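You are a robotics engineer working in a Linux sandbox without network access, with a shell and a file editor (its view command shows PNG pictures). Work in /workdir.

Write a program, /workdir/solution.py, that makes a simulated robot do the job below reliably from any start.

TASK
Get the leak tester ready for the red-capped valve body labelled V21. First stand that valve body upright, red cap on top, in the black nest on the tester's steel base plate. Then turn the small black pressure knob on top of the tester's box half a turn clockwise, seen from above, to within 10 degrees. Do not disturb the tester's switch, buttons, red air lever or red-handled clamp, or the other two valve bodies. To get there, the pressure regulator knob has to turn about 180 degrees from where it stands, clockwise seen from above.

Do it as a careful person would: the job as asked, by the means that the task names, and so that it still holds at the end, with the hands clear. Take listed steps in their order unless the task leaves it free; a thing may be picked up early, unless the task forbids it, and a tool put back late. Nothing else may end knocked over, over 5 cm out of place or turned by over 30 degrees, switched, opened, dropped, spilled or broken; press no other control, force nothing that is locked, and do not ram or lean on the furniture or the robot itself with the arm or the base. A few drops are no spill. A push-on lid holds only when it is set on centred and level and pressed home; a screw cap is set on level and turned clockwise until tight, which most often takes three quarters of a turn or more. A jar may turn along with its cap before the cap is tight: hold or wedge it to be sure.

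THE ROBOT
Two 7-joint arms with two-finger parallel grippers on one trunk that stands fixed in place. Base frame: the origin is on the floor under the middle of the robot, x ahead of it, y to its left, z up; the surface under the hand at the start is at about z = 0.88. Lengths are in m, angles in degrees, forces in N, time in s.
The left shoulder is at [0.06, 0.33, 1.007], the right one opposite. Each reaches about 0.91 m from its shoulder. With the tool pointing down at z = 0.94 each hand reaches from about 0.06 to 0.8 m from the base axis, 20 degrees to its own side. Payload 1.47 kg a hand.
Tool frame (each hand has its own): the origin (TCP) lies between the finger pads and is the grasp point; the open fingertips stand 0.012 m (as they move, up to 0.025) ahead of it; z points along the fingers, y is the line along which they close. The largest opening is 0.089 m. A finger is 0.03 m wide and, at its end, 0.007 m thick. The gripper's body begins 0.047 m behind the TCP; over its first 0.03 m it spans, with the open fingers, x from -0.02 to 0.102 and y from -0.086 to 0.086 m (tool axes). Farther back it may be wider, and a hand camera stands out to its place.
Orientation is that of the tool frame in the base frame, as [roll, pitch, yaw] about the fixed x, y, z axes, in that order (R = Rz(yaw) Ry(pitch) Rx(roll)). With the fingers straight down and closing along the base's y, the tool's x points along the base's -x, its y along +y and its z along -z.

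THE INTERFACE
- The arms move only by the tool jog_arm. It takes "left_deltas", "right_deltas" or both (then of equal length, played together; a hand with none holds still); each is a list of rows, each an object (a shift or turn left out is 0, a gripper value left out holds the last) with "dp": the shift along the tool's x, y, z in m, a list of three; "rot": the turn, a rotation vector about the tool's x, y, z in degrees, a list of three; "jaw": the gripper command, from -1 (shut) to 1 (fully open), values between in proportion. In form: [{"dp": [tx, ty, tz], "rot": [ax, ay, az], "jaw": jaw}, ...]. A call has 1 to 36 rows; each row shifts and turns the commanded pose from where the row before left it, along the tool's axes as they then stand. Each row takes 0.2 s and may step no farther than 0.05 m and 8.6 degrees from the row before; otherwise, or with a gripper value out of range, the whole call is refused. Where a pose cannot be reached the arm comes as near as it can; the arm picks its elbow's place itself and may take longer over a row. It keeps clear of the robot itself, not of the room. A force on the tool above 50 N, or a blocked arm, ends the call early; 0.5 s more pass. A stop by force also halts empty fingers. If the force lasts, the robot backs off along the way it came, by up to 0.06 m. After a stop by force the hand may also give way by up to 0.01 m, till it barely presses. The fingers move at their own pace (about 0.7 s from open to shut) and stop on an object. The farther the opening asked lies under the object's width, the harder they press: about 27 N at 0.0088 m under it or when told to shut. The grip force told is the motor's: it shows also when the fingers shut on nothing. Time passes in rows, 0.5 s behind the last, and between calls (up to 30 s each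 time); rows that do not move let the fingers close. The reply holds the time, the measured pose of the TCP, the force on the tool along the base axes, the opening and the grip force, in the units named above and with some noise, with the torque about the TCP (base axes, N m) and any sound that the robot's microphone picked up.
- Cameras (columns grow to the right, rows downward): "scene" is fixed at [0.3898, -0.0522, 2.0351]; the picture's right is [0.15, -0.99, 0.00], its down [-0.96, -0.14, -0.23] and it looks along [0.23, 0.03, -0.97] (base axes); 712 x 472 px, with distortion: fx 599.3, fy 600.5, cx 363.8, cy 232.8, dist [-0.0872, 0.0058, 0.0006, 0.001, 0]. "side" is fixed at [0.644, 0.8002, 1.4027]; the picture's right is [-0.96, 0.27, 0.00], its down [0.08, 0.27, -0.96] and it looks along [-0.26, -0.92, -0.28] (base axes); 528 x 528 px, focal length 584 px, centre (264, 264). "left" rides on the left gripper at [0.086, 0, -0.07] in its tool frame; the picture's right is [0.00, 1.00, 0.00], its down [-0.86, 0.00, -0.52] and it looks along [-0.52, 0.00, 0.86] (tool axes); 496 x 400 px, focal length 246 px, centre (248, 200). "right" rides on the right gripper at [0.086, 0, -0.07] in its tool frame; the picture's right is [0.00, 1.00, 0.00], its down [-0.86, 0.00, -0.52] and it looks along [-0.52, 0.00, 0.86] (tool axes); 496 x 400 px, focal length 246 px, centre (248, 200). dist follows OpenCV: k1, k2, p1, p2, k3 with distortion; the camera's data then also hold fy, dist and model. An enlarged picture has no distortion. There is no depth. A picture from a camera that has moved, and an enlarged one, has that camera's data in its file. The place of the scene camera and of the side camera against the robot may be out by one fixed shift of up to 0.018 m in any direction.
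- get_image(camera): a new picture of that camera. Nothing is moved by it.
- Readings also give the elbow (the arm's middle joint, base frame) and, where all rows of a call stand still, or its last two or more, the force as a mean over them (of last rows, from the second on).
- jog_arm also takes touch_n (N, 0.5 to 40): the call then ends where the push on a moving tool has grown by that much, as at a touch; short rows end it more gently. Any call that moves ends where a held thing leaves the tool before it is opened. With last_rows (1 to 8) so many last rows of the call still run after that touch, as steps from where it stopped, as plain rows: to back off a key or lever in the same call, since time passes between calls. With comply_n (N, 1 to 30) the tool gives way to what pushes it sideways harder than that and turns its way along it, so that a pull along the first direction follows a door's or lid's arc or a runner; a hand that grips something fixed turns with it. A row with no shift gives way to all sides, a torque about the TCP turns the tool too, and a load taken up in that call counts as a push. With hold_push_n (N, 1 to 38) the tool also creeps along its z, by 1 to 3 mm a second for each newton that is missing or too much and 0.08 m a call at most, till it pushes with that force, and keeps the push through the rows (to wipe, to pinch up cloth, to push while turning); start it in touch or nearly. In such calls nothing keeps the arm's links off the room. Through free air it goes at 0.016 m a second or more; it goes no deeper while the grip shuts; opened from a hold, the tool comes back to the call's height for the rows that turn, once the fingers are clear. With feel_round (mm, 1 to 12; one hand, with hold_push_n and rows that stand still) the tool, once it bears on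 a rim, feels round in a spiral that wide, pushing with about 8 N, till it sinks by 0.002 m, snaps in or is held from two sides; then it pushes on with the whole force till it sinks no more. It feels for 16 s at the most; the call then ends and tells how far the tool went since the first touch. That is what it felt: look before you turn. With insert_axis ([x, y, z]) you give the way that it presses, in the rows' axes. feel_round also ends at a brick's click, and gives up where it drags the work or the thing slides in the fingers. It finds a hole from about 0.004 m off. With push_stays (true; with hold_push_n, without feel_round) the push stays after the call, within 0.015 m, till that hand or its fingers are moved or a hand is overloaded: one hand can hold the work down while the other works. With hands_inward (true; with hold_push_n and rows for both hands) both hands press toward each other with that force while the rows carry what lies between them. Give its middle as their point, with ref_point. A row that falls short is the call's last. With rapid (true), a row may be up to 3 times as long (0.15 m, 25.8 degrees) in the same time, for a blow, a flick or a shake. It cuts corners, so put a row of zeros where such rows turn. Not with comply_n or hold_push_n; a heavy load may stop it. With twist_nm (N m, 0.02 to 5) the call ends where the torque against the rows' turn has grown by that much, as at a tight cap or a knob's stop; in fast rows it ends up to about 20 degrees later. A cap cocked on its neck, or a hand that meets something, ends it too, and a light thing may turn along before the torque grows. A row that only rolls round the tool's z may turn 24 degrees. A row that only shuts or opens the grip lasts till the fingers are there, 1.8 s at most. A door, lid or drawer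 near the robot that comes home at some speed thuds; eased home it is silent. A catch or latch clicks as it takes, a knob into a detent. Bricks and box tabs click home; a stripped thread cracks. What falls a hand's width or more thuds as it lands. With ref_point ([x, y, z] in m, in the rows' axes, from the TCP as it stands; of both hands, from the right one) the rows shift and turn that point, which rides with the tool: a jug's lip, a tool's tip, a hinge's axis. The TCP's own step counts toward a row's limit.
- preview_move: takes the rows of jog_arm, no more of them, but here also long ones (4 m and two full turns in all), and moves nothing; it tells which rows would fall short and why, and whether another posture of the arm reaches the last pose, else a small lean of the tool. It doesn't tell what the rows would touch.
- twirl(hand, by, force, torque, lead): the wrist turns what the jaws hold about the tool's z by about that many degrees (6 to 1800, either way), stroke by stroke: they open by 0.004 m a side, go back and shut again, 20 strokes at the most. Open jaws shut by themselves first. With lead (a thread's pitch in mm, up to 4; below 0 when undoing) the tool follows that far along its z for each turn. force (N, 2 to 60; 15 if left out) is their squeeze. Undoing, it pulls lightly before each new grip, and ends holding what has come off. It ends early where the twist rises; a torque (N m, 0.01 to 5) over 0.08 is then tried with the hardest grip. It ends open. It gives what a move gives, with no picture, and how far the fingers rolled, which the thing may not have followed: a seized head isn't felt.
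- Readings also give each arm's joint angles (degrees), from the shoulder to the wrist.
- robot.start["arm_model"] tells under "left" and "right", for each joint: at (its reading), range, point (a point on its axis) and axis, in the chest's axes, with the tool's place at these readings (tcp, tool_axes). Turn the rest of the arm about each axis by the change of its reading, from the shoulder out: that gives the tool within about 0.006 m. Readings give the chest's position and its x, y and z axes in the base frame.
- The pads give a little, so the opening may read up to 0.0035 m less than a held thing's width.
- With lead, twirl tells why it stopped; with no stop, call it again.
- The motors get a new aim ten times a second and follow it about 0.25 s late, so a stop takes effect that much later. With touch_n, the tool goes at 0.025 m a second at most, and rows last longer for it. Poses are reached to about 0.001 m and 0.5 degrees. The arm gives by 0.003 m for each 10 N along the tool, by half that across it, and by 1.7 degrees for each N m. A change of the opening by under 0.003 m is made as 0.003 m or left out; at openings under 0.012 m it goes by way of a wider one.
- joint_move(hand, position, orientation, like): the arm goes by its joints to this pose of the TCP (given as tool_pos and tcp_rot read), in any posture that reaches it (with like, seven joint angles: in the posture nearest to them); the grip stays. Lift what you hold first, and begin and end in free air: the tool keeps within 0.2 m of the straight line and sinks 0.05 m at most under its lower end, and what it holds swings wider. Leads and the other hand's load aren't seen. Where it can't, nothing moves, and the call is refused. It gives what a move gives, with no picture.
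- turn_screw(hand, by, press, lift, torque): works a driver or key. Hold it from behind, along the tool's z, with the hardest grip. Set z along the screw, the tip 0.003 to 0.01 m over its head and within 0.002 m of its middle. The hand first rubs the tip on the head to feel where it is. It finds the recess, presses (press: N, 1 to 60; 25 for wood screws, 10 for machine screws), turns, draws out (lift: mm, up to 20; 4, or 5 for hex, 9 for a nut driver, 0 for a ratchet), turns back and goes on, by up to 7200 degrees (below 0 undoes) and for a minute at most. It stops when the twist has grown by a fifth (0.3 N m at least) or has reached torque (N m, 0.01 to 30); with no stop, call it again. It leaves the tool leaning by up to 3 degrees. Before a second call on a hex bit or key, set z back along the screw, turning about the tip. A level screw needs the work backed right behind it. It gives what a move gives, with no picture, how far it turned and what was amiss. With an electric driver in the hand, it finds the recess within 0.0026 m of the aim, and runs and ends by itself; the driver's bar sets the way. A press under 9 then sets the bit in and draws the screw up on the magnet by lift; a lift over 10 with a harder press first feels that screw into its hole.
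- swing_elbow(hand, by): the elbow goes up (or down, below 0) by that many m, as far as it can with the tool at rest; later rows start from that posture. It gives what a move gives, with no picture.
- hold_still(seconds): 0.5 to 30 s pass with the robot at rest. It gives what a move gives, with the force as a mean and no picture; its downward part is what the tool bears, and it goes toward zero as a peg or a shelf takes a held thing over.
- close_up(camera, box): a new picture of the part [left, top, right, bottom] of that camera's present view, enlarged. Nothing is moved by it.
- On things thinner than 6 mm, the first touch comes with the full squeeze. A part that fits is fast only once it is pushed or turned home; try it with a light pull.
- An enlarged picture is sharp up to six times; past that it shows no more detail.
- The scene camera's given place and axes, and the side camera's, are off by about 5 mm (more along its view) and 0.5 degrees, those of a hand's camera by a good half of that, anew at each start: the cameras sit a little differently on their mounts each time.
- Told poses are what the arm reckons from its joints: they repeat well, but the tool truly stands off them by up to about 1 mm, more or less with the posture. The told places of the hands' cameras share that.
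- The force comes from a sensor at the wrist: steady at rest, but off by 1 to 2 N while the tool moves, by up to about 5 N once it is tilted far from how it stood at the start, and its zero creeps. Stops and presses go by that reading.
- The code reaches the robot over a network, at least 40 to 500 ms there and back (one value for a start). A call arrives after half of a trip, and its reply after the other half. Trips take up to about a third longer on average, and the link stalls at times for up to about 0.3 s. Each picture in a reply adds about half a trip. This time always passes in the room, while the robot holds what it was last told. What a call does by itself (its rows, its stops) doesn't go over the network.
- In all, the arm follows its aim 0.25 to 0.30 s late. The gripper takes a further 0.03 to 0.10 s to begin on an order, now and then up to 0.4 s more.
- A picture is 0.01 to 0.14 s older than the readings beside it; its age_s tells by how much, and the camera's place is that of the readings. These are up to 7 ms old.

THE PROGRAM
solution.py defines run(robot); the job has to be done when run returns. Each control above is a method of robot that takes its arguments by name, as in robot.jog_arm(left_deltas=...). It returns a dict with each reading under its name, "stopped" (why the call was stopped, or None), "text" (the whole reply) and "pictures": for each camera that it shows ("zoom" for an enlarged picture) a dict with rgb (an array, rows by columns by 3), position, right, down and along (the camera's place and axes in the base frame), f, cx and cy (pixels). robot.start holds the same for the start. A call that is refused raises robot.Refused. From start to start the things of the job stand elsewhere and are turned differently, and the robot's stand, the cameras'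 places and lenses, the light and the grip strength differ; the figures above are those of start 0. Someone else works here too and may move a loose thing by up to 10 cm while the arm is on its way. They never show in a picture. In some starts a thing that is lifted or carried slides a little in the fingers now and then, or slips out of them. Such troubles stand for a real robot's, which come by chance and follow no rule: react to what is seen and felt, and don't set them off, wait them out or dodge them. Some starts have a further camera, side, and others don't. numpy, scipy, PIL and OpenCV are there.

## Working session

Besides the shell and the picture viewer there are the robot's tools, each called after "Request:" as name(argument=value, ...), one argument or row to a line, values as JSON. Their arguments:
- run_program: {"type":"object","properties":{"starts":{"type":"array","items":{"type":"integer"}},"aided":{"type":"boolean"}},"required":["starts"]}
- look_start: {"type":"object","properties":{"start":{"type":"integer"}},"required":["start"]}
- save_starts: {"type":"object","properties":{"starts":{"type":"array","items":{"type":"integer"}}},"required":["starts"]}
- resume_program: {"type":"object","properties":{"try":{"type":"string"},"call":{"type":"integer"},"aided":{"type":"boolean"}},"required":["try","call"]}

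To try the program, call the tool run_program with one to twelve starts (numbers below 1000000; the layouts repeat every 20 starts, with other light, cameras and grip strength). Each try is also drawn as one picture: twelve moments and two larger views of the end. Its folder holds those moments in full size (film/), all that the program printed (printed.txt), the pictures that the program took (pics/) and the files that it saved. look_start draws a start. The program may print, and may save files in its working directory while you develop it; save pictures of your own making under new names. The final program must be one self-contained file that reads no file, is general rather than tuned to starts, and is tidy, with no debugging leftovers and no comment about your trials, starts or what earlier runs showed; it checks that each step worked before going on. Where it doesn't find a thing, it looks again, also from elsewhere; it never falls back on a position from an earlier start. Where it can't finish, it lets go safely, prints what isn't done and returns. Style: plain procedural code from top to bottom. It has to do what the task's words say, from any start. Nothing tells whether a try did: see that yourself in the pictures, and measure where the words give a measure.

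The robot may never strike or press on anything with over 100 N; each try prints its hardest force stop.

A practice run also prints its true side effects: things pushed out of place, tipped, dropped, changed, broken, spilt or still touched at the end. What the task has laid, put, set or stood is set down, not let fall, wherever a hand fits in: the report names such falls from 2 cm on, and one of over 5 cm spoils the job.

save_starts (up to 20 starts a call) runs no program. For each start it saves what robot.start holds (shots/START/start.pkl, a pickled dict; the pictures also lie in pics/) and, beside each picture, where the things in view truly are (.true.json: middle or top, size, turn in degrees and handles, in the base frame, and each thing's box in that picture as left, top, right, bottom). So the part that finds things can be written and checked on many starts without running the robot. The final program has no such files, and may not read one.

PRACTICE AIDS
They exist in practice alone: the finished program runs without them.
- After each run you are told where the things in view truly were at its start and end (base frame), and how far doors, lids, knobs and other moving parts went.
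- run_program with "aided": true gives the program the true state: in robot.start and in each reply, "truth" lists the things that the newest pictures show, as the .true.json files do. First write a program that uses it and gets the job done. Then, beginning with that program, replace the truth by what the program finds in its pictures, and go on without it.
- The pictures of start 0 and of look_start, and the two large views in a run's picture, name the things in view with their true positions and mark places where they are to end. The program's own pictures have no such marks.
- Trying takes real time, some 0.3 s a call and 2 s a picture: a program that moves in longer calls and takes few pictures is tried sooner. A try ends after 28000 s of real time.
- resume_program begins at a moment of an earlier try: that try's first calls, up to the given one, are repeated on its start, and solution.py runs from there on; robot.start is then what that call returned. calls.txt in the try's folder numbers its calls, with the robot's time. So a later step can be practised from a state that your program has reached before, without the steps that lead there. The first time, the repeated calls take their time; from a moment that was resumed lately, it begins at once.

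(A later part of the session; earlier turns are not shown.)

```bash
cd /workdir && ls runs/019_start217 && cat w/p1.py w/p2.py | diff - solution.py && echo same && cat solution.py
```

```text
calls.txt
film
film.png
pics
printed.txt
solution.py
same
"""Stand valve body V21 in the leak tester's nest, then give the pressure knob half a turn.

Lengths are in m and angles in degrees; a pose is a 4 x 4 matrix. The frame of a valve body lies
in its foot under the cap, x pointing away from its label. The frame of the nest lies in the floor
of its pocket, x pointing toward the clamp, so that the two coincide when the body is seated.
"""
from itertools import product
from types import SimpleNamespace

import cv2
import numpy as np
from numpy.linalg import inv, norm
from scipy.ndimage import maximum_filter
from scipy.optimize import least_squares
from scipy.spatial.transform import Rotation

WANTED_DIGIT = "1"                      # the labels differ only in their last character
KNOB_TURN = 180.0

BENCH_Z = 0.88
NEST_Z = BENCH_Z + 0.024
RIM = 0.0085                            # depth of the pocket
NEST_HALF = (0.0435, 0.0319)
KNOB_ON_TESTER = np.array([0.079, -0.147, 0.178])    # the knob's foot in the nest's frame
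KNOB_SKIRT = (0.0209, 0.003)            # radius, height
KNOB_TOP = (0.0175, 0.0235)
BODY_WIDTH = 0.038
CAP_MIDDLE = 0.068                      # height above the body's foot
CAP_OFFSET = 0.0011                     # the cap's axis stands this far behind the middle of the foot
LABEL_MIDDLE = np.array([-0.030, 0.0, 0.032])

# What the hand has to keep off. The tester's parts as (low x, y), (high x, y), top in the nest's frame:
# base plate, its corner bolt, nest, clamp and case. A valve body as (radius, top): block, then collar with cap.
TESTER = (((-0.072, -0.340), (0.210, 0.068), -0.012), ((-0.062, 0.049), (-0.050, 0.061), -0.007),
          ((-0.044, -0.032), (0.044, 0.032), RIM), ((0.045, -0.022), (0.170, 0.022), 0.300),
          ((0.012, -0.340), (0.260, -0.095), 0.210))
BODY_TIERS = ((0.036, 0.050), (0.018, 0.077))
MARGIN = 0.007

# The label's characters as pen strokes, in mm to the right of and below each one's own origin.
STROKES = {
    "V": [(-2.8, -6.1), (0.0, 1.0), (2.8, -6.1)],
    "1": [(-2.0, -4.7), (0.5, -6.2), (0.5, 1.0), (-2.0, 1.0), (2.7, 1.0)],
    "2": [(-2.1, -4.7), (-1.6, -5.8), (0.0, -6.3), (1.6, -5.8), (2.1, -4.5), (1.5, -3.0),
          (-1.2, -0.8), (-2.1, 1.0), (2.3, 1.0)],
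    "3": [(-2.1, -4.8), (-1.5, -5.9), (0.0, -6.3), (1.5, -5.9), (2.0, -4.7), (1.3, -3.2),
          (-0.5, -2.8), (1.5, -2.3), (2.2, -0.6), (1.6, 0.7), (0.0, 1.1), (-1.6, 0.7), (-2.2, -0.5)],
}

SHOULDERS = {"left": np.array([0.06, 0.33, 1.007]), "right": np.array([0.06, -0.33, 1.007])}
FULL_OPENING = 0.0887
LOOSE_OPENING = 0.060
TIGHT_OPENING = 0.046
GRIP_OPENING = 0.029                    # full force on the block, yet too wide to catch the cap
GRIP_HEIGHT = 0.043                     # of the grasp point above the body's foot
BODY_LEAN = 20.0                        # gives the reach to the nest and keeps the wrist off the clamp
CARRY_HEIGHT = 0.016                    # of the body's foot above the bench, at the least
CLEARANCE = 0.009                       # above the tester and the other bodies
FRONT_LANE = -0.125                     # x, in the nest's frame, of the way along the front of the base plate
SIDE_LANE = 0.060                       # y of the way over the strip of plate beside the nest
NUDGES = 0.0008 * np.array([(0, 0), (0, 0), (1, 0), (-1, 0), (0, 1), (0, -1), (1, 1), (-1, -1), (1, -1), (-1, 1)])
KNOB_LEAN = 38.0                        # the knob is beyond the reach of an upright hand
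KNOB_STROKE = 47.0
ATTEMPTS = 10
STRETCHES = 14


class Trouble(Exception):
    """A step did not work; the text says how."""


# ---------------------------------------------------------------- geometry

def frame(position=(0, 0, 0), yaw=0.0, pitch=0.0, roll=0.0):
    pose = np.eye(4)
    pose[:3, :3] = Rotation.from_euler("xyz", [roll, pitch, yaw], degrees=True).as_matrix()
    pose[:3, 3] = position
    return pose


def apply(pose, points):
    return np.asarray(points, float) @ pose[:3, :3].T + pose[:3, 3]


def yaw_of(pose):
    return np.degrees(np.arctan2(pose[1, 0], pose[0, 0]))


def tilt_of(pose):
    return np.degrees(np.arccos(np.clip(pose[2, 2], -1, 1)))


def wrap(angle):
    return (angle + 180) % 360 - 180


def difference(a, b):
    """Distance and angle between two poses."""
    turn = Rotation.from_matrix(a[:3, :3].T @ b[:3, :3])
    return norm(a[:3, 3] - b[:3, 3]), np.degrees(turn.magnitude())


def leaning(position, lean, heading=0.0):
    """Tool pose with the fingers down, tipped toward the heading, and the camera trailing."""
    return frame(position, heading, -lean) @ frame(pitch=180)


def lean_of(pose):
    """How far the fingers of a tool pose are tipped toward +x."""
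    return np.degrees(np.arctan2(pose[0, 2], -pose[2, 2]))


def bearing(origin, point):
    return np.degrees(np.arctan2(point[1] - origin[1], point[0] - origin[0]))


def raised(pose, height):
    return frame((0, 0, height)) @ pose


# ---------------------------------------------------------------- pictures

def with_channels(picture):
    """Adds a brightness channel and one that answers to red but not to orange or brass."""
    rgb = picture["rgb"].astype(np.float32)
    grey = rgb.mean(2)
    r, g, b = rgb.transpose(2, 0, 1)
    return dict(picture, grey=grey, red=100 * (r - np.maximum(g, b) - abs(g - b)) / (grey + 30))


def project(picture, points):
    """Array coordinates (column, row) of points given in the base frame."""
    d = np.asarray(points) - picture["position"]
    depth = np.maximum(d @ picture["along"], 1e-3)
    x, y = d @ picture["right"] / depth, d @ picture["down"] / depth
    if "dist" in picture:
        k1, k2, p1, p2, k3 = picture["dist"]
        r2 = np.minimum(x * x + y * y, 2.0)
        gain = 1 + r2 * (k1 + r2 * (k2 + r2 * k3))
        x, y = (x * gain + 2 * p1 * x * y + p2 * (r2 + 2 * x * x),
                y * gain + 2 * p2 * x * y + p1 * (r2 + 2 * y * y))
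    return np.stack([picture["cx"] + picture["f"] * x,
                     picture["cy"] + picture.get("fy", picture["f"]) * y], -1) - 0.5


def sample(picture, channel, pixels):
    image = picture[channel]
    pixels = np.clip(pixels, -1e4, 1e4).astype(np.float32)
    return cv2.remap(image, pixels, None, cv2.INTER_LINEAR, borderValue=float(image[::8, ::8].mean()))


def grid(half_x, half_y, cell):
    """Points of a level grid round the origin; x grows with the row and y with the column."""
    nx, ny = round(half_x / cell), round(half_y / cell)
    x, y = np.mgrid[-nx:nx + 1, -ny:ny + 1] * cell
    return np.stack([x, y, np.zeros_like(x)], -1)


def view(picture, points, channel="grey"):
    """What the picture shows at each point of a grid."""
    return sample(picture, channel, project(picture, points))


def likeness(image, template):
    """Normalised correlation with the template centred on each pixel."""
    rows, columns = template.shape[0] // 2, template.shape[1] // 2
    scores = cv2.matchTemplate(image, template.astype(np.float32), cv2.TM_CCOEFF_NORMED)
    return np.pad(np.nan_to_num(scores), ((rows, rows), (columns, columns)), constant_values=-1)


def peak(scores):
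    index = np.unravel_index(np.argmax(scores), scores.shape)
    return scores[index], index


def on_level(picture, point, z):
    """Where the line of sight through a point meets the height z."""
    eye = picture["position"]
    return eye + (point - eye) * (z - eye[2]) / (point[2] - eye[2])


# ---------------------------------------------------------------- fitting outlines to pictures

def edge(a, b, bright, pieces, red=False):
    """An edge as rows of start, end, bright side (1 right, -1 left, 0 either) and channel."""
    ends = np.linspace(a, b, pieces + 1)
    return np.c_[ends[:-1], ends[1:], np.full(pieces, bright), np.full(pieces, red)]


def around(radius, z, angle):
    return radius * np.cos(angle), radius * np.sin(angle), z


def front_panel(x, half_width, bottom, top, across, upward):
    """Outline of a light label on a face that looks toward -x."""
    corners = [(x, half_width, top), (x, -half_width, top), (x, -half_width, bottom), (x, half_width, bottom)]
    return [edge(corners[i], corners[(i + 1) % 4], 1, (across, upward)[i % 2]) for i in range(4)]


def nest_outline(eye):
    x, y = NEST_HALF
    edges = front_panel(-0.0437, 0.029, -0.0072, 0.005, 8, 2)
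    edges += [edge((0.0438, 0.029, RIM), (0.0438, -0.029, RIM), -1, 8),
              edge((-0.043, -0.029, -0.0118), (-0.043, 0.029, -0.0118), -1, 8),
              edge((0.032, 0.018, RIM), (0.032, -0.018, RIM), -1, 5),
              edge((-0.032, -0.018, RIM), (-0.032, 0.018, RIM), 0, 5)]
    edges += [edge((0.003 - x, side * y, RIM), (x - 0.003, side * y, RIM), -side, 10)
              for side in (1, -1) if side * eye[1] < y]
    return np.vstack(edges)


def body_outline(eye):
    x = LABEL_MIDDLE[0]
    edges = front_panel(x, 0.015, 0.024, 0.040, 6, 4)
    edges += [edge((x, 0.017, 0.0445), (x, -0.017, 0.0445), 0, 6),
              edge((x, 0.017, 0.0188), (x, -0.017, 0.0188), -1, 6),
              edge((-0.031, 0.002, 0.0007), (-0.031, -0.016, 0.0007), 0, 4)]
    # The hole in the lower block.
    hole = [(-0.031, 0.0029 + 0.0024 * np.cos(a), 0.0093 + 0.0024 * np.sin(a)) for a in np.linspace(0, 2 * np.pi, 9)]
    edges += [edge(a, b, -1, 1) for a, b in zip(hole, hole[1:])]
    # Both sides of the straight strokes of the "V" and of the foot of the "2".
    for a, b in (((x, 0.0101, 0.0381), (x, 0.0080, 0.0323)), ((x, 0.0064, 0.0323), (x, 0.0044, 0.0381)),
                 ((x, 0.0005, 0.0309), (x, -0.0033, 0.0309))):
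        side = np.cross((1, 0, 0), np.subtract(b, a))
        side *= 0.0008 / norm(side)
        edges += [edge(a + side, b + side, 1, 2), edge(a - side, b - side, -1, 2)]
    # The cap's flanks and the far rim of its top.
    toward = np.arctan2(eye[1], eye[0])
    flank = np.arccos(0.0106 / max(norm(eye[:2]), 0.011))
    edges += [edge(around(0.0106, 0.064, toward + side * flank), around(0.0106, 0.074, toward + side * flank),
                   -side, 4, red=True) for side in (1, -1)]
    rim = toward + np.pi + np.linspace(-1.3, 1.3, 9)
    edges += [edge(around(0.0103, 0.0762, a), around(0.0103, 0.0762, b), -1, 1, red=True)
              for a, b in zip(rim, rim[1:])]
    return np.vstack(edges)


def knob_outline(eye):
    """The silhouette, made of the skirt or the top, whichever stands out farther."""
    magnified = (eye[2] - KNOB_SKIRT[1]) / (eye[2] - KNOB_TOP[1])
    edges = []
    for angle in np.radians(np.arange(0, 360, 12)):
        top_reach = magnified * KNOB_TOP[0] + (1 - magnified) * np.dot(eye, around(1, 0, angle))
        circle = KNOB_TOP if top_reach > KNOB_SKIRT[0] else KNOB_SKIRT
        edges.append(edge(around(*circle, angle - 0.1), around(*circle, angle + 0.1), 1, 1))
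    return np.vstack(edges)


def knob_with_pointer_outline(eye):
    pointer = [edge((0.002, y, KNOB_TOP[1]), (0.0155, y, KNOB_TOP[1]), np.sign(y), 5) for y in (0.0008, -0.0008)]
    return np.vstack([knob_outline(eye)] + pointer)


def finger_outline(eye):
    """The fully open fingers in the tool's frame."""
    edges = []
    for side in (1, -1):
        y = side * (FULL_OPENING / 2 + 0.0002)
        edges += [edge((0.011, y, 0.0112), (-0.011, y, 0.0112), side, 5),
                  edge((-0.0153, y, 0.007), (-0.0153, y, -0.019), side, 6),
                  edge((0.0152, y + side * 0.0074, -0.007), (0.0152, y + side * 0.0066, 0.008), side, 5),
                  edge((0.0152, y + side * 0.0065, 0.0101), (0.0152, y + side * 0.0025, 0.0101), side, 2)]
    return np.vstack(edges)


def find_edges(picture, pose, edges, reach):
    """Searches across each edge, up to the reach, for the step in brightness that belongs to it."""
    a, b = (project(picture, apply(pose, ends)) for ends in (edges[:, :3], edges[:, 3:6]))
    run = b - a
    normal = run[:, ::-1] * (-1, 1) / np.maximum(norm(run, axis=1), 1e-6)[:, None]
    scale = picture["f"] / max((pose[:3, 3] - picture["position"]) @ picture["along"], 0.05)
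    span = max(3, int(reach * scale))
    offsets = np.arange(-span - 3, span + 4)
    pixels = (a[:, None, None] + run[:, None, None] * np.linspace(0.1, 0.9, 9)[:, None, None]
              + normal[:, None, None] * offsets[:, None])
    red, grey = (sample(picture, channel, pixels.reshape(len(a), -1, 2)).reshape(pixels.shape[:3]).mean(1)
                 for channel in ("red", "grey"))
    profile = np.where(edges[:, 7:8] > 0, red, grey)
    step = (profile[:, 4:] - profile[:, :-4] + 1.5 * (profile[:, 3:-1] - profile[:, 1:-3])) / 2.5
    step = np.where(edges[:, 6:7] == 0, abs(step), step * edges[:, 6:7])
    before, here, after, offsets = step[:, :-2], step[:, 1:-1], step[:, 2:], offsets[3:-3]
    strength = np.maximum(here, 0) * ((here >= before) & (here > after))
    best = np.arange(len(a)), np.argmax(np.sqrt(strength) * np.exp(-(offsets / span) ** 2), 1)
    bend = np.maximum(2 * here[best] - before[best] - after[best], 1e-6)
    shift = offsets[best[1]] + np.clip((after[best] - before[best]) / (2 * bend), -0.5, 0.5)
    pixel = (a + b) / 2 + normal * shift[:, None]
    in_view = ((pixel > 4) & (pixel < np.array(picture["grey"].shape[::-1]) - 5)).all(1)
    return SimpleNamespace(picture=picture, middle=(edges[:, :3] + edges[:, 3:6]) / 2, normal=normal, scale=scale,
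                           pixel=pixel, weight=np.clip((strength[best] - 1.5) / 8, 0, 1) * in_view)


def edge_errors(found, pose):
    """How far each edge of the outline lies from the one found, in m."""
    return ((project(found.picture, apply(pose, found.middle)) - found.pixel) * found.normal).sum(1) / found.scale


def fit(pictures, outline, guess, spread, reaches=(0.003, 0.002, 0.001, 0.0007)):
    """Moves an outline onto its edges in the pictures; gives its pose and the share of edges that agree.

    The spread tells how far the guess may be out: along its x, y, z and in yaw, pitch, roll.
    """
    def posed(x):
        x = x * spread
        return guess @ frame(x[:3], *x[3:])

    def residuals(x):
        pose = posed(x)
        errors = np.concatenate([edge_errors(found, pose) for found in founds])
        soft = reach / 3
        return np.r_[np.sign(errors) * np.sqrt(np.log1p((errors / soft) ** 2)) * soft / 0.0003 * weight, x]

    x = np.zeros(6)
    for reach in reaches:
        pose = posed(x)
        founds = [find_edges(picture, pose, outline(apply(inv(pose), picture["position"])), reach)
                  for picture in pictures]
        weight = np.concatenate([found.weight for found in founds])
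        x = least_squares(residuals, x, max_nfev=15).x
    pose = posed(x)
    agree = [(abs(edge_errors(found, pose)) < max(0.0003, 1 / found.scale)) & (found.weight > 0.2) for found in founds]
    return pose, np.concatenate(agree).mean()


# ---------------------------------------------------------------- recognising things

def nest_likeness(image, yaw, cell):
    local = abs(apply(frame(yaw=-yaw), grid(0.056, 0.056, cell))[..., :2])
    return likeness(image, (local > NEST_HALF).any(-1))
< truncated lines 336-672 >
...the bench and reads labels till it has the wanted body; job.caps then holds the others."""
    for shift in ((0, 0), (-0.12, 0), (0.04, 0.18), (0, -0.16), (0.08, 0), (-0.10, 0.12)):
        travel(job, survey_pose(job, *shift))
        job.survey = look(job, "left")
        job.caps = loose_caps(job, job.survey)
        for cap in sorted(job.caps, key=lambda cap: norm(cap[:2] - job.last_seen[:2])):
            body, digit = inspect_cap(job, cap)
            if digit == WANTED_DIGIT:
                job.caps = [other for other in job.caps if other is not cap]
                job.last_seen = body[:3, 3]
                return body
    raise Trouble("valve body V21 was not found standing anywhere")


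def note_new_caps(job, body):
    """Adds any other body that has come to stand somewhere else since the survey."""
    known = np.array([apply(body, (0, 0, CAP_MIDDLE)), *job.caps])
    picture = look(job, "left")
    known[0] = on_level(picture, known[0], BENCH_Z + CAP_MIDDLE)
    job.caps += [cap for cap in loose_caps(job, picture) if norm(known - cap, axis=1).min() > 0.025]


def is_seated(job, body):
    distance, angle = difference(job.nest, body)
    return distance < 0.0045 and angle < 5


# ---------------------------------------------------------------- handling the body

def choose_grasp(job, body):
    """The usual grasp or, where the hand would meet something, a higher, steeper or narrower one.

    The hand stands square to the body as far as the wrist's range allows; the closing fingers align the rest.
    """
    lowest = bearing(SHOULDERS["left"], body[:3, 3])
    twist = np.clip(yaw_of(body), lowest, lowest + 85) - yaw_of(body)
    squared = (frame(body[:3, 3], yaw_of(body)) if tilt_of(body) < 3 else body) @ frame(yaw=twist)
    extra = min(0.001 * abs(twist), FULL_OPENING - LOOSE_OPENING)
    choices = []
    for lean, lift in product((BODY_LEAN, 10, 0, -10), (0, 0.004, 0.008)):
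        pose = raised(squared @ leaning((0, 0, GRIP_HEIGHT), lean), lift)
        room = min(headroom(job, pose, hand_points(LOOSE_OPENING + extra)), 0.002)
        choices.append(SimpleNamespace(squared=squared, pose=pose, room=room, handy=room > 0 and lean == BODY_LEAN,
                                       opening=(LOOSE_OPENING if room > 0 else TIGHT_OPENING) + extra))
    return max(choices, key=lambda choice: choice.room)


def approach_pose(grasp):
    return frame((-0.02, 0, 0.065)) @ grasp


def measure_grip(job):
    """Sees how the body now sits between the fingers; gives its pose."""
    if abs(job.readings["left_finger_gap"] - BODY_WIDTH) > 0.004:
        raise Trouble("the body is not held by its block")
    tool = tool_pose(job, "left")
    picture = look(job, "left", apply(tool @ job.grip, (-0.02, 0, 0.042)), 0.055)
    body = track_body(picture, tool @ job.grip)
    if body is None:
        raise Trouble("the body is not seen between the fingers")
    # Unless the body hangs askew, the flat pads leave it free only to shift and to pitch.
    in_body = inv(body) @ tool
    flat = tool @ inv(leaning(in_body[:3, 3], lean_of(in_body)))
    if difference(flat, body)[1] < 3:
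        body, _ = fit([picture], body_outline, flat, (0.003, 0.003, 0.003, 0, 3, 0), (0.002, 0.001, 0.0007))
    job.grip = inv(tool) @ body
    job.last_seen = body[:3, 3]
    return body


def pick_up(job, body):
    jog(job, "left", [approach_pose(choose_grasp(job, body).pose)])
    body = track_body(look(job, "left", apply(body, (0, 0, 0.04)), 0.05), body)
    if body is None:
        raise Trouble("the body is no longer where it was seen")
    note_new_caps(job, body)
    grasp = choose_grasp(job, body)
    set_opening(job, "left", grasp.opening)
    move(job, "left", [raised(grasp.pose, 0.045), grasp.pose], step=0.005, touch_n=8)
    now = track_body(look(job, "left", apply(body, (-0.02, 0, 0.042)), 0.055), body)
    if now is None or difference(now, body)[0] > 0.006:
        raise Trouble("the body moved before it was gripped")
    job.grip = inv(tool_pose(job, "left")) @ grasp.squared
    set_opening(job, "left", GRIP_OPENING)
    measure_grip(job)


def held_pose(job):
    return tool_pose(job, "left") @ job.grip


def grip_will_do(job):
    """Whether the hand's lean suits the nest, and the hold is deep enough for what is left of the way."""
    tool = inv(job.grip)
    deep = tool[2, 3] < GRIP_HEIGHT + 0.012 and abs(tool[0, 3]) < 0.012
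    return abs(lean_of(tool) - BODY_LEAN) < 9 and (deep or norm((held_pose(job) - job.nest)[:2, 3]) < 0.04)


def fall_height(job, body):
    """How far the body would sink in a slip. The pads keep it from rolling off an edge, but not from pitching."""
    feet = apply(body, list(product((-0.008, 0.008), (-0.015, 0.015), (0,))))
    return body[2, 3] - floor_under(job, feet, 0).reshape(2, 2).max(1).min()


def plan_carry(job, goal):
    """Upright body poses at most 2 cm apart, along the route on which a slip would do least harm."""
    foot = box_points((-0.030, -0.019, 0), (0.030, 0.019, 0))
    load = np.vstack([foot, apply(inv(job.grip), hand_points(BODY_WIDTH))])
    start, end = inv(job.nest) @ held_pose(job), inv(job.nest) @ goal
    (x, y), (end_x, end_y) = start[:2, 3], end[:2, 3]
    routes = []
    for lane_x, lane_y, square in product((x, FRONT_LANE, min(x, FRONT_LANE) - 0.06), (end_y, SIDE_LANE), (0, 1)):
        corners = np.array([(x, y), (lane_x if square else x, y), (lane_x, lane_y), (end_x, lane_y), (end_x, end_y)])
        points = np.vstack([corners[:1]] + [np.linspace(a, b, int(np.ceil(norm(b - a) / 0.02)) + 1)[1:]
                                            for a, b in zip(corners, corners[1:])])
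        turned = np.minimum(np.arange(len(points)) / np.clip(len(points) - 1, 1, 8), 1)
        yaws = yaw_of(start) + wrap(yaw_of(end) - yaw_of(start)) * turned
        poses = [job.nest @ frame((*point, 0), yaw) for point, yaw in zip(points, yaws)]
        lifts = [max(CLEARANCE - headroom(job, pose, load), BENCH_Z + CARRY_HEIGHT - pose[2, 3]) for pose in poses]
        routes.append([raised(pose, lift) for pose, lift in zip(poses, maximum_filter(lifts, 3))])
    return min(routes, key=lambda route: sum(fall_height(job, pose) ** 3 for pose in route))


def carry_a_stretch(job, goal):
    """Goes on toward the goal, stopping at any change of the load, and checks the hold; True on arrival."""
    stations = [station @ inv(job.grip) for station in plan_carry(job, goal)[:6]]
    move(job, "left", stations[:1], step=0.01)
    jog(job, "left", stations[1:], step=0.021, touch_n=3)
    return norm((measure_grip(job) - goal)[:2, 3]) < 0.008


def lower_till_touch(job, goal, height):
    """Brings the body straight down on the goal from that height, till something bears it."""
    jog(job, "left", [raised(goal, lift) @ inv(job.grip) for lift in (height, -0.005)], step=0.002, touch_n=4.5)


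def release(job):
    """Opens the left hand and takes it up and back, clear of the body."""
    if job.grip is not None:
        set_opening(job, "left", max(LOOSE_OPENING, job.readings["left_finger_gap"]))
    job.grip = None
    here = tool_pose(job, "left")
    jog(job, "left", [raised(here, 0.04), approach_pose(here)], step=0.02)
    set_opening(job, "left", FULL_OPENING)


def bare_spot(job):
    """A place near the held body that shows nothing but the bench and leaves room for the hand."""
    room = np.vstack([box_points((-0.04, -0.03, 0), (0.04, 0.03, 0)),
                      apply(leaning((0, 0, GRIP_HEIGHT), BODY_LEAN), hand_points(FULL_OPENING))])
    spots = []
    for x, y in product(np.arange(-0.34, -0.11, 0.02), np.arange(-0.04, 0.25, 0.02)):
        spot = raised(job.nest @ frame((x, y, 0)), BENCH_Z - job.nest[2, 3])
        seen = cv2.GaussianBlur(view(job.survey, apply(spot, grid(0.040, 0.030, 0.002))), (0, 0), 1)
        blocked = headroom(job, spot, room) < -0.001
        spots.append((2 * blocked + max(np.ptp(seen) / seen.mean(), 0.2) + norm(spot[:2, 3] - job.last_seen[:2]), spot))
    return min(spots, key=lambda spot: spot[0])[1]


def put_aside(job):
    """Stands the body on the bench, unless it has slid down on a level place already, to be gripped afresh."""
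    body = held_pose(job)
    floor = floor_under(job, apply(body, grid(0.006, 0.006, 0.006).reshape(-1, 3)), 0).min()
    if body[2, 3] > floor + 0.005 or tilt_of(body) > 8 or not choose_grasp(job, body).handy:
        spot = bare_spot(job)
        for _ in range(STRETCHES):
            if carry_a_stretch(job, spot):
                break
        height = held_pose(job)[2, 3] - BENCH_Z
        lower_till_touch(job, raised(held_pose(job), -height), height)
    release(job)


def bring_to_nest(job):
    """True once the body hangs over the nest; False if the hold has to be renewed first."""
    for _ in range(STRETCHES):
        if not grip_will_do(job):
            return False
        if carry_a_stretch(job, job.nest):
            return grip_will_do(job)
    raise Trouble("the body keeps meeting something on its way")


def insert(job):
    """Lowers the body into the pocket by feel; where it meets the rim, lifts it and tries again."""
    for nudge in NUDGES:
        goal = job.nest @ frame((*nudge, 0))
        jog(job, "left", [raised(goal, RIM + 0.005) @ inv(job.grip)], step=0.005, touch_n=4.5)
        body = measure_grip(job)
        if not is_seated(job, body):
            lower_till_touch(job, goal, RIM + 0.004)
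            body = measure_grip(job)
        if is_seated(job, body):
            return
        move(job, "left", [raised(body, 0.004) @ inv(job.grip)], step=0.005)
    raise Trouble("the body does not go down into the nest")


def let_go(job):
    """Whatever the left hand still holds is set down where it is; then the hand rises."""
    if job.grip is not None and job.readings["left_finger_gap"] > GRIP_OPENING + 0.003:
        here = tool_pose(job, "left")
        set_opening(job, "left", GRIP_OPENING)
        if job.readings["left_wrist_force"][2] < job.empty_force - 1.5:
            jog(job, "left", [raised(here, BENCH_Z + 0.03 - here[2, 3])], step=0.003, touch_n=4)
    release(job)


def body_is_in_nest(job):
    for offset in ((-0.02, 0, 0.11), (-0.05, 0.02, 0.14)):
        travel(job, job.nest @ leaning(offset, BODY_LEAN))
        body = track_body(look(job, "left", apply(job.nest, (0, 0, 0.04)), 0.05), job.nest)
        if body is not None:
            return is_seated(job, body)
    return False


def seat_body(job):
    for _ in range(ATTEMPTS):
        body = find_body(job)
        if is_seated(job, body):
            return
        job.empty_force = job.readings["left_wrist_force"][2]
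        try:
            pick_up(job, body)
            if not bring_to_nest(job):
                put_aside(job)
                continue
            insert(job)
            release(job)
            if body_is_in_nest(job):
                return
        except Trouble as trouble:
            print("Starting over with the valve body:", trouble)
            let_go(job)
    raise Trouble("the valve body could not be seated")


# ---------------------------------------------------------------- turning the knob

def knob_grasp(knob, heading):
    """The right hand on the knob, leaning away from the shoulder with its camera on top."""
    return frame(knob[:3, 3], heading) @ leaning((-0.004, 0, 0.031), KNOB_LEAN) @ frame(yaw=180)


def knob_viewpoint(knob, heading):
    return raised(knob_grasp(knob, heading), 0.035) @ frame((0, 0, -0.07))


def measure_knob(job, rough, heading):
    for turn in (0, 15, -15):
        jog(job, "right", [knob_viewpoint(rough, heading + turn)])
        knob = find_knob(look(job, "right", apply(rough, (0, 0, 0.012)), 0.05), rough, 0.015)
        if knob is not None:
            return knob
    raise Trouble("the knob or its pointer was not found")


def stroke_knob(job, knob, heading, angle):
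    """Grips the knob and turns it clockwise by the angle, about its own axis."""
    arc = [knob_grasp(knob, heading + offset) for offset in np.linspace(angle / 2, -angle / 2, 11)]
    move(job, "right", [raised(arc[0], 0.032)])
    move(job, "right", arc[:1], step=0.005, touch_n=8)
    set_opening(job, "right", GRIP_OPENING)
    if not 0.032 < job.readings["right_finger_gap"] < 0.046:
        raise Trouble("the fingers did not close on the knob")
    move(job, "right", arc[1:], twist_nm=0.6)


def release_knob(job):
    set_opening(job, "right", LOOSE_OPENING + 0.006)
    jog(job, "right", [raised(tool_pose(job, "right"), 0.032)], step=0.02)


def turn_knob(job):
    """Turns in strokes and reads the pointer after each, till the half turn is made."""
    knob = job.nest @ frame(KNOB_ON_TESTER)
    heading = bearing(SHOULDERS["right"], knob[:3, 3])
    ready = leaning((0.45, -0.27, BENCH_Z + 0.37), 20, heading) @ frame(yaw=180)
    job.readings = job.robot.joint_move(hand="right", position=ready[:3, 3].tolist(), like=[10, -10, 0, 90, 0, 70, 0],
                                        orientation=Rotation.from_matrix(ready[:3, :3]).as_euler("xyz", True).tolist())
    job.readings = job.robot.hold_still(seconds=0.5)
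    backdrop = look(job, "right")
    jog(job, "right", [knob_viewpoint(knob, heading)])
    calibrate(job, "right", [backdrop, look(job, "right")])
    knob, remaining = measure_knob(job, knob, heading), KNOB_TURN
    for _ in range(12):
        if abs(remaining) < 3:
            break
        try:
            stroke_knob(job, knob, heading, remaining / np.ceil(abs(remaining) / KNOB_STROKE))
        except Trouble as trouble:
            print("Looking at the knob again:", trouble)
        release_knob(job)
        before, knob = knob, measure_knob(job, knob, heading)
        remaining -= wrap(yaw_of(before) - yaw_of(knob))
    jog(job, "right", [ready])
    if abs(remaining) > 8:
        raise Trouble(f"the knob stands {remaining:.0f} degrees short of the half turn")
    return KNOB_TURN - remaining


# ---------------------------------------------------------------- the job

def run(robot):
    job = SimpleNamespace(robot=robot, readings=robot.start, aims={},
                          camera_shift={"left": np.zeros(3), "right": np.zeros(3)},
                          nest=None, survey=None, caps=[], last_seen=np.zeros(3), grip=None, empty_force=0.0)
    undone = ["standing V21 in the nest", "turning the knob"]
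    try:
        measure_nest(job)
        seat_body(job)
        undone.pop(0)
        travel(job, survey_pose(job, leftward=0.08))
        turned = turn_knob(job)
        undone = ["keeping V21 in the nest"]
        if not body_is_in_nest(job):
            seat_body(job)
        travel(job, survey_pose(job))
        print(f"Done: V21 stands in the nest, and the knob is turned {turned:.0f} degrees clockwise.")
    except (Trouble, robot.Refused) as trouble:
        if job.grip is not None:
            let_go(job)
        if job.readings["right_finger_gap"] < LOOSE_OPENING:
            release_knob(job)
        print(f"Not done: {' and '.join(undone)} ({trouble}).")
```

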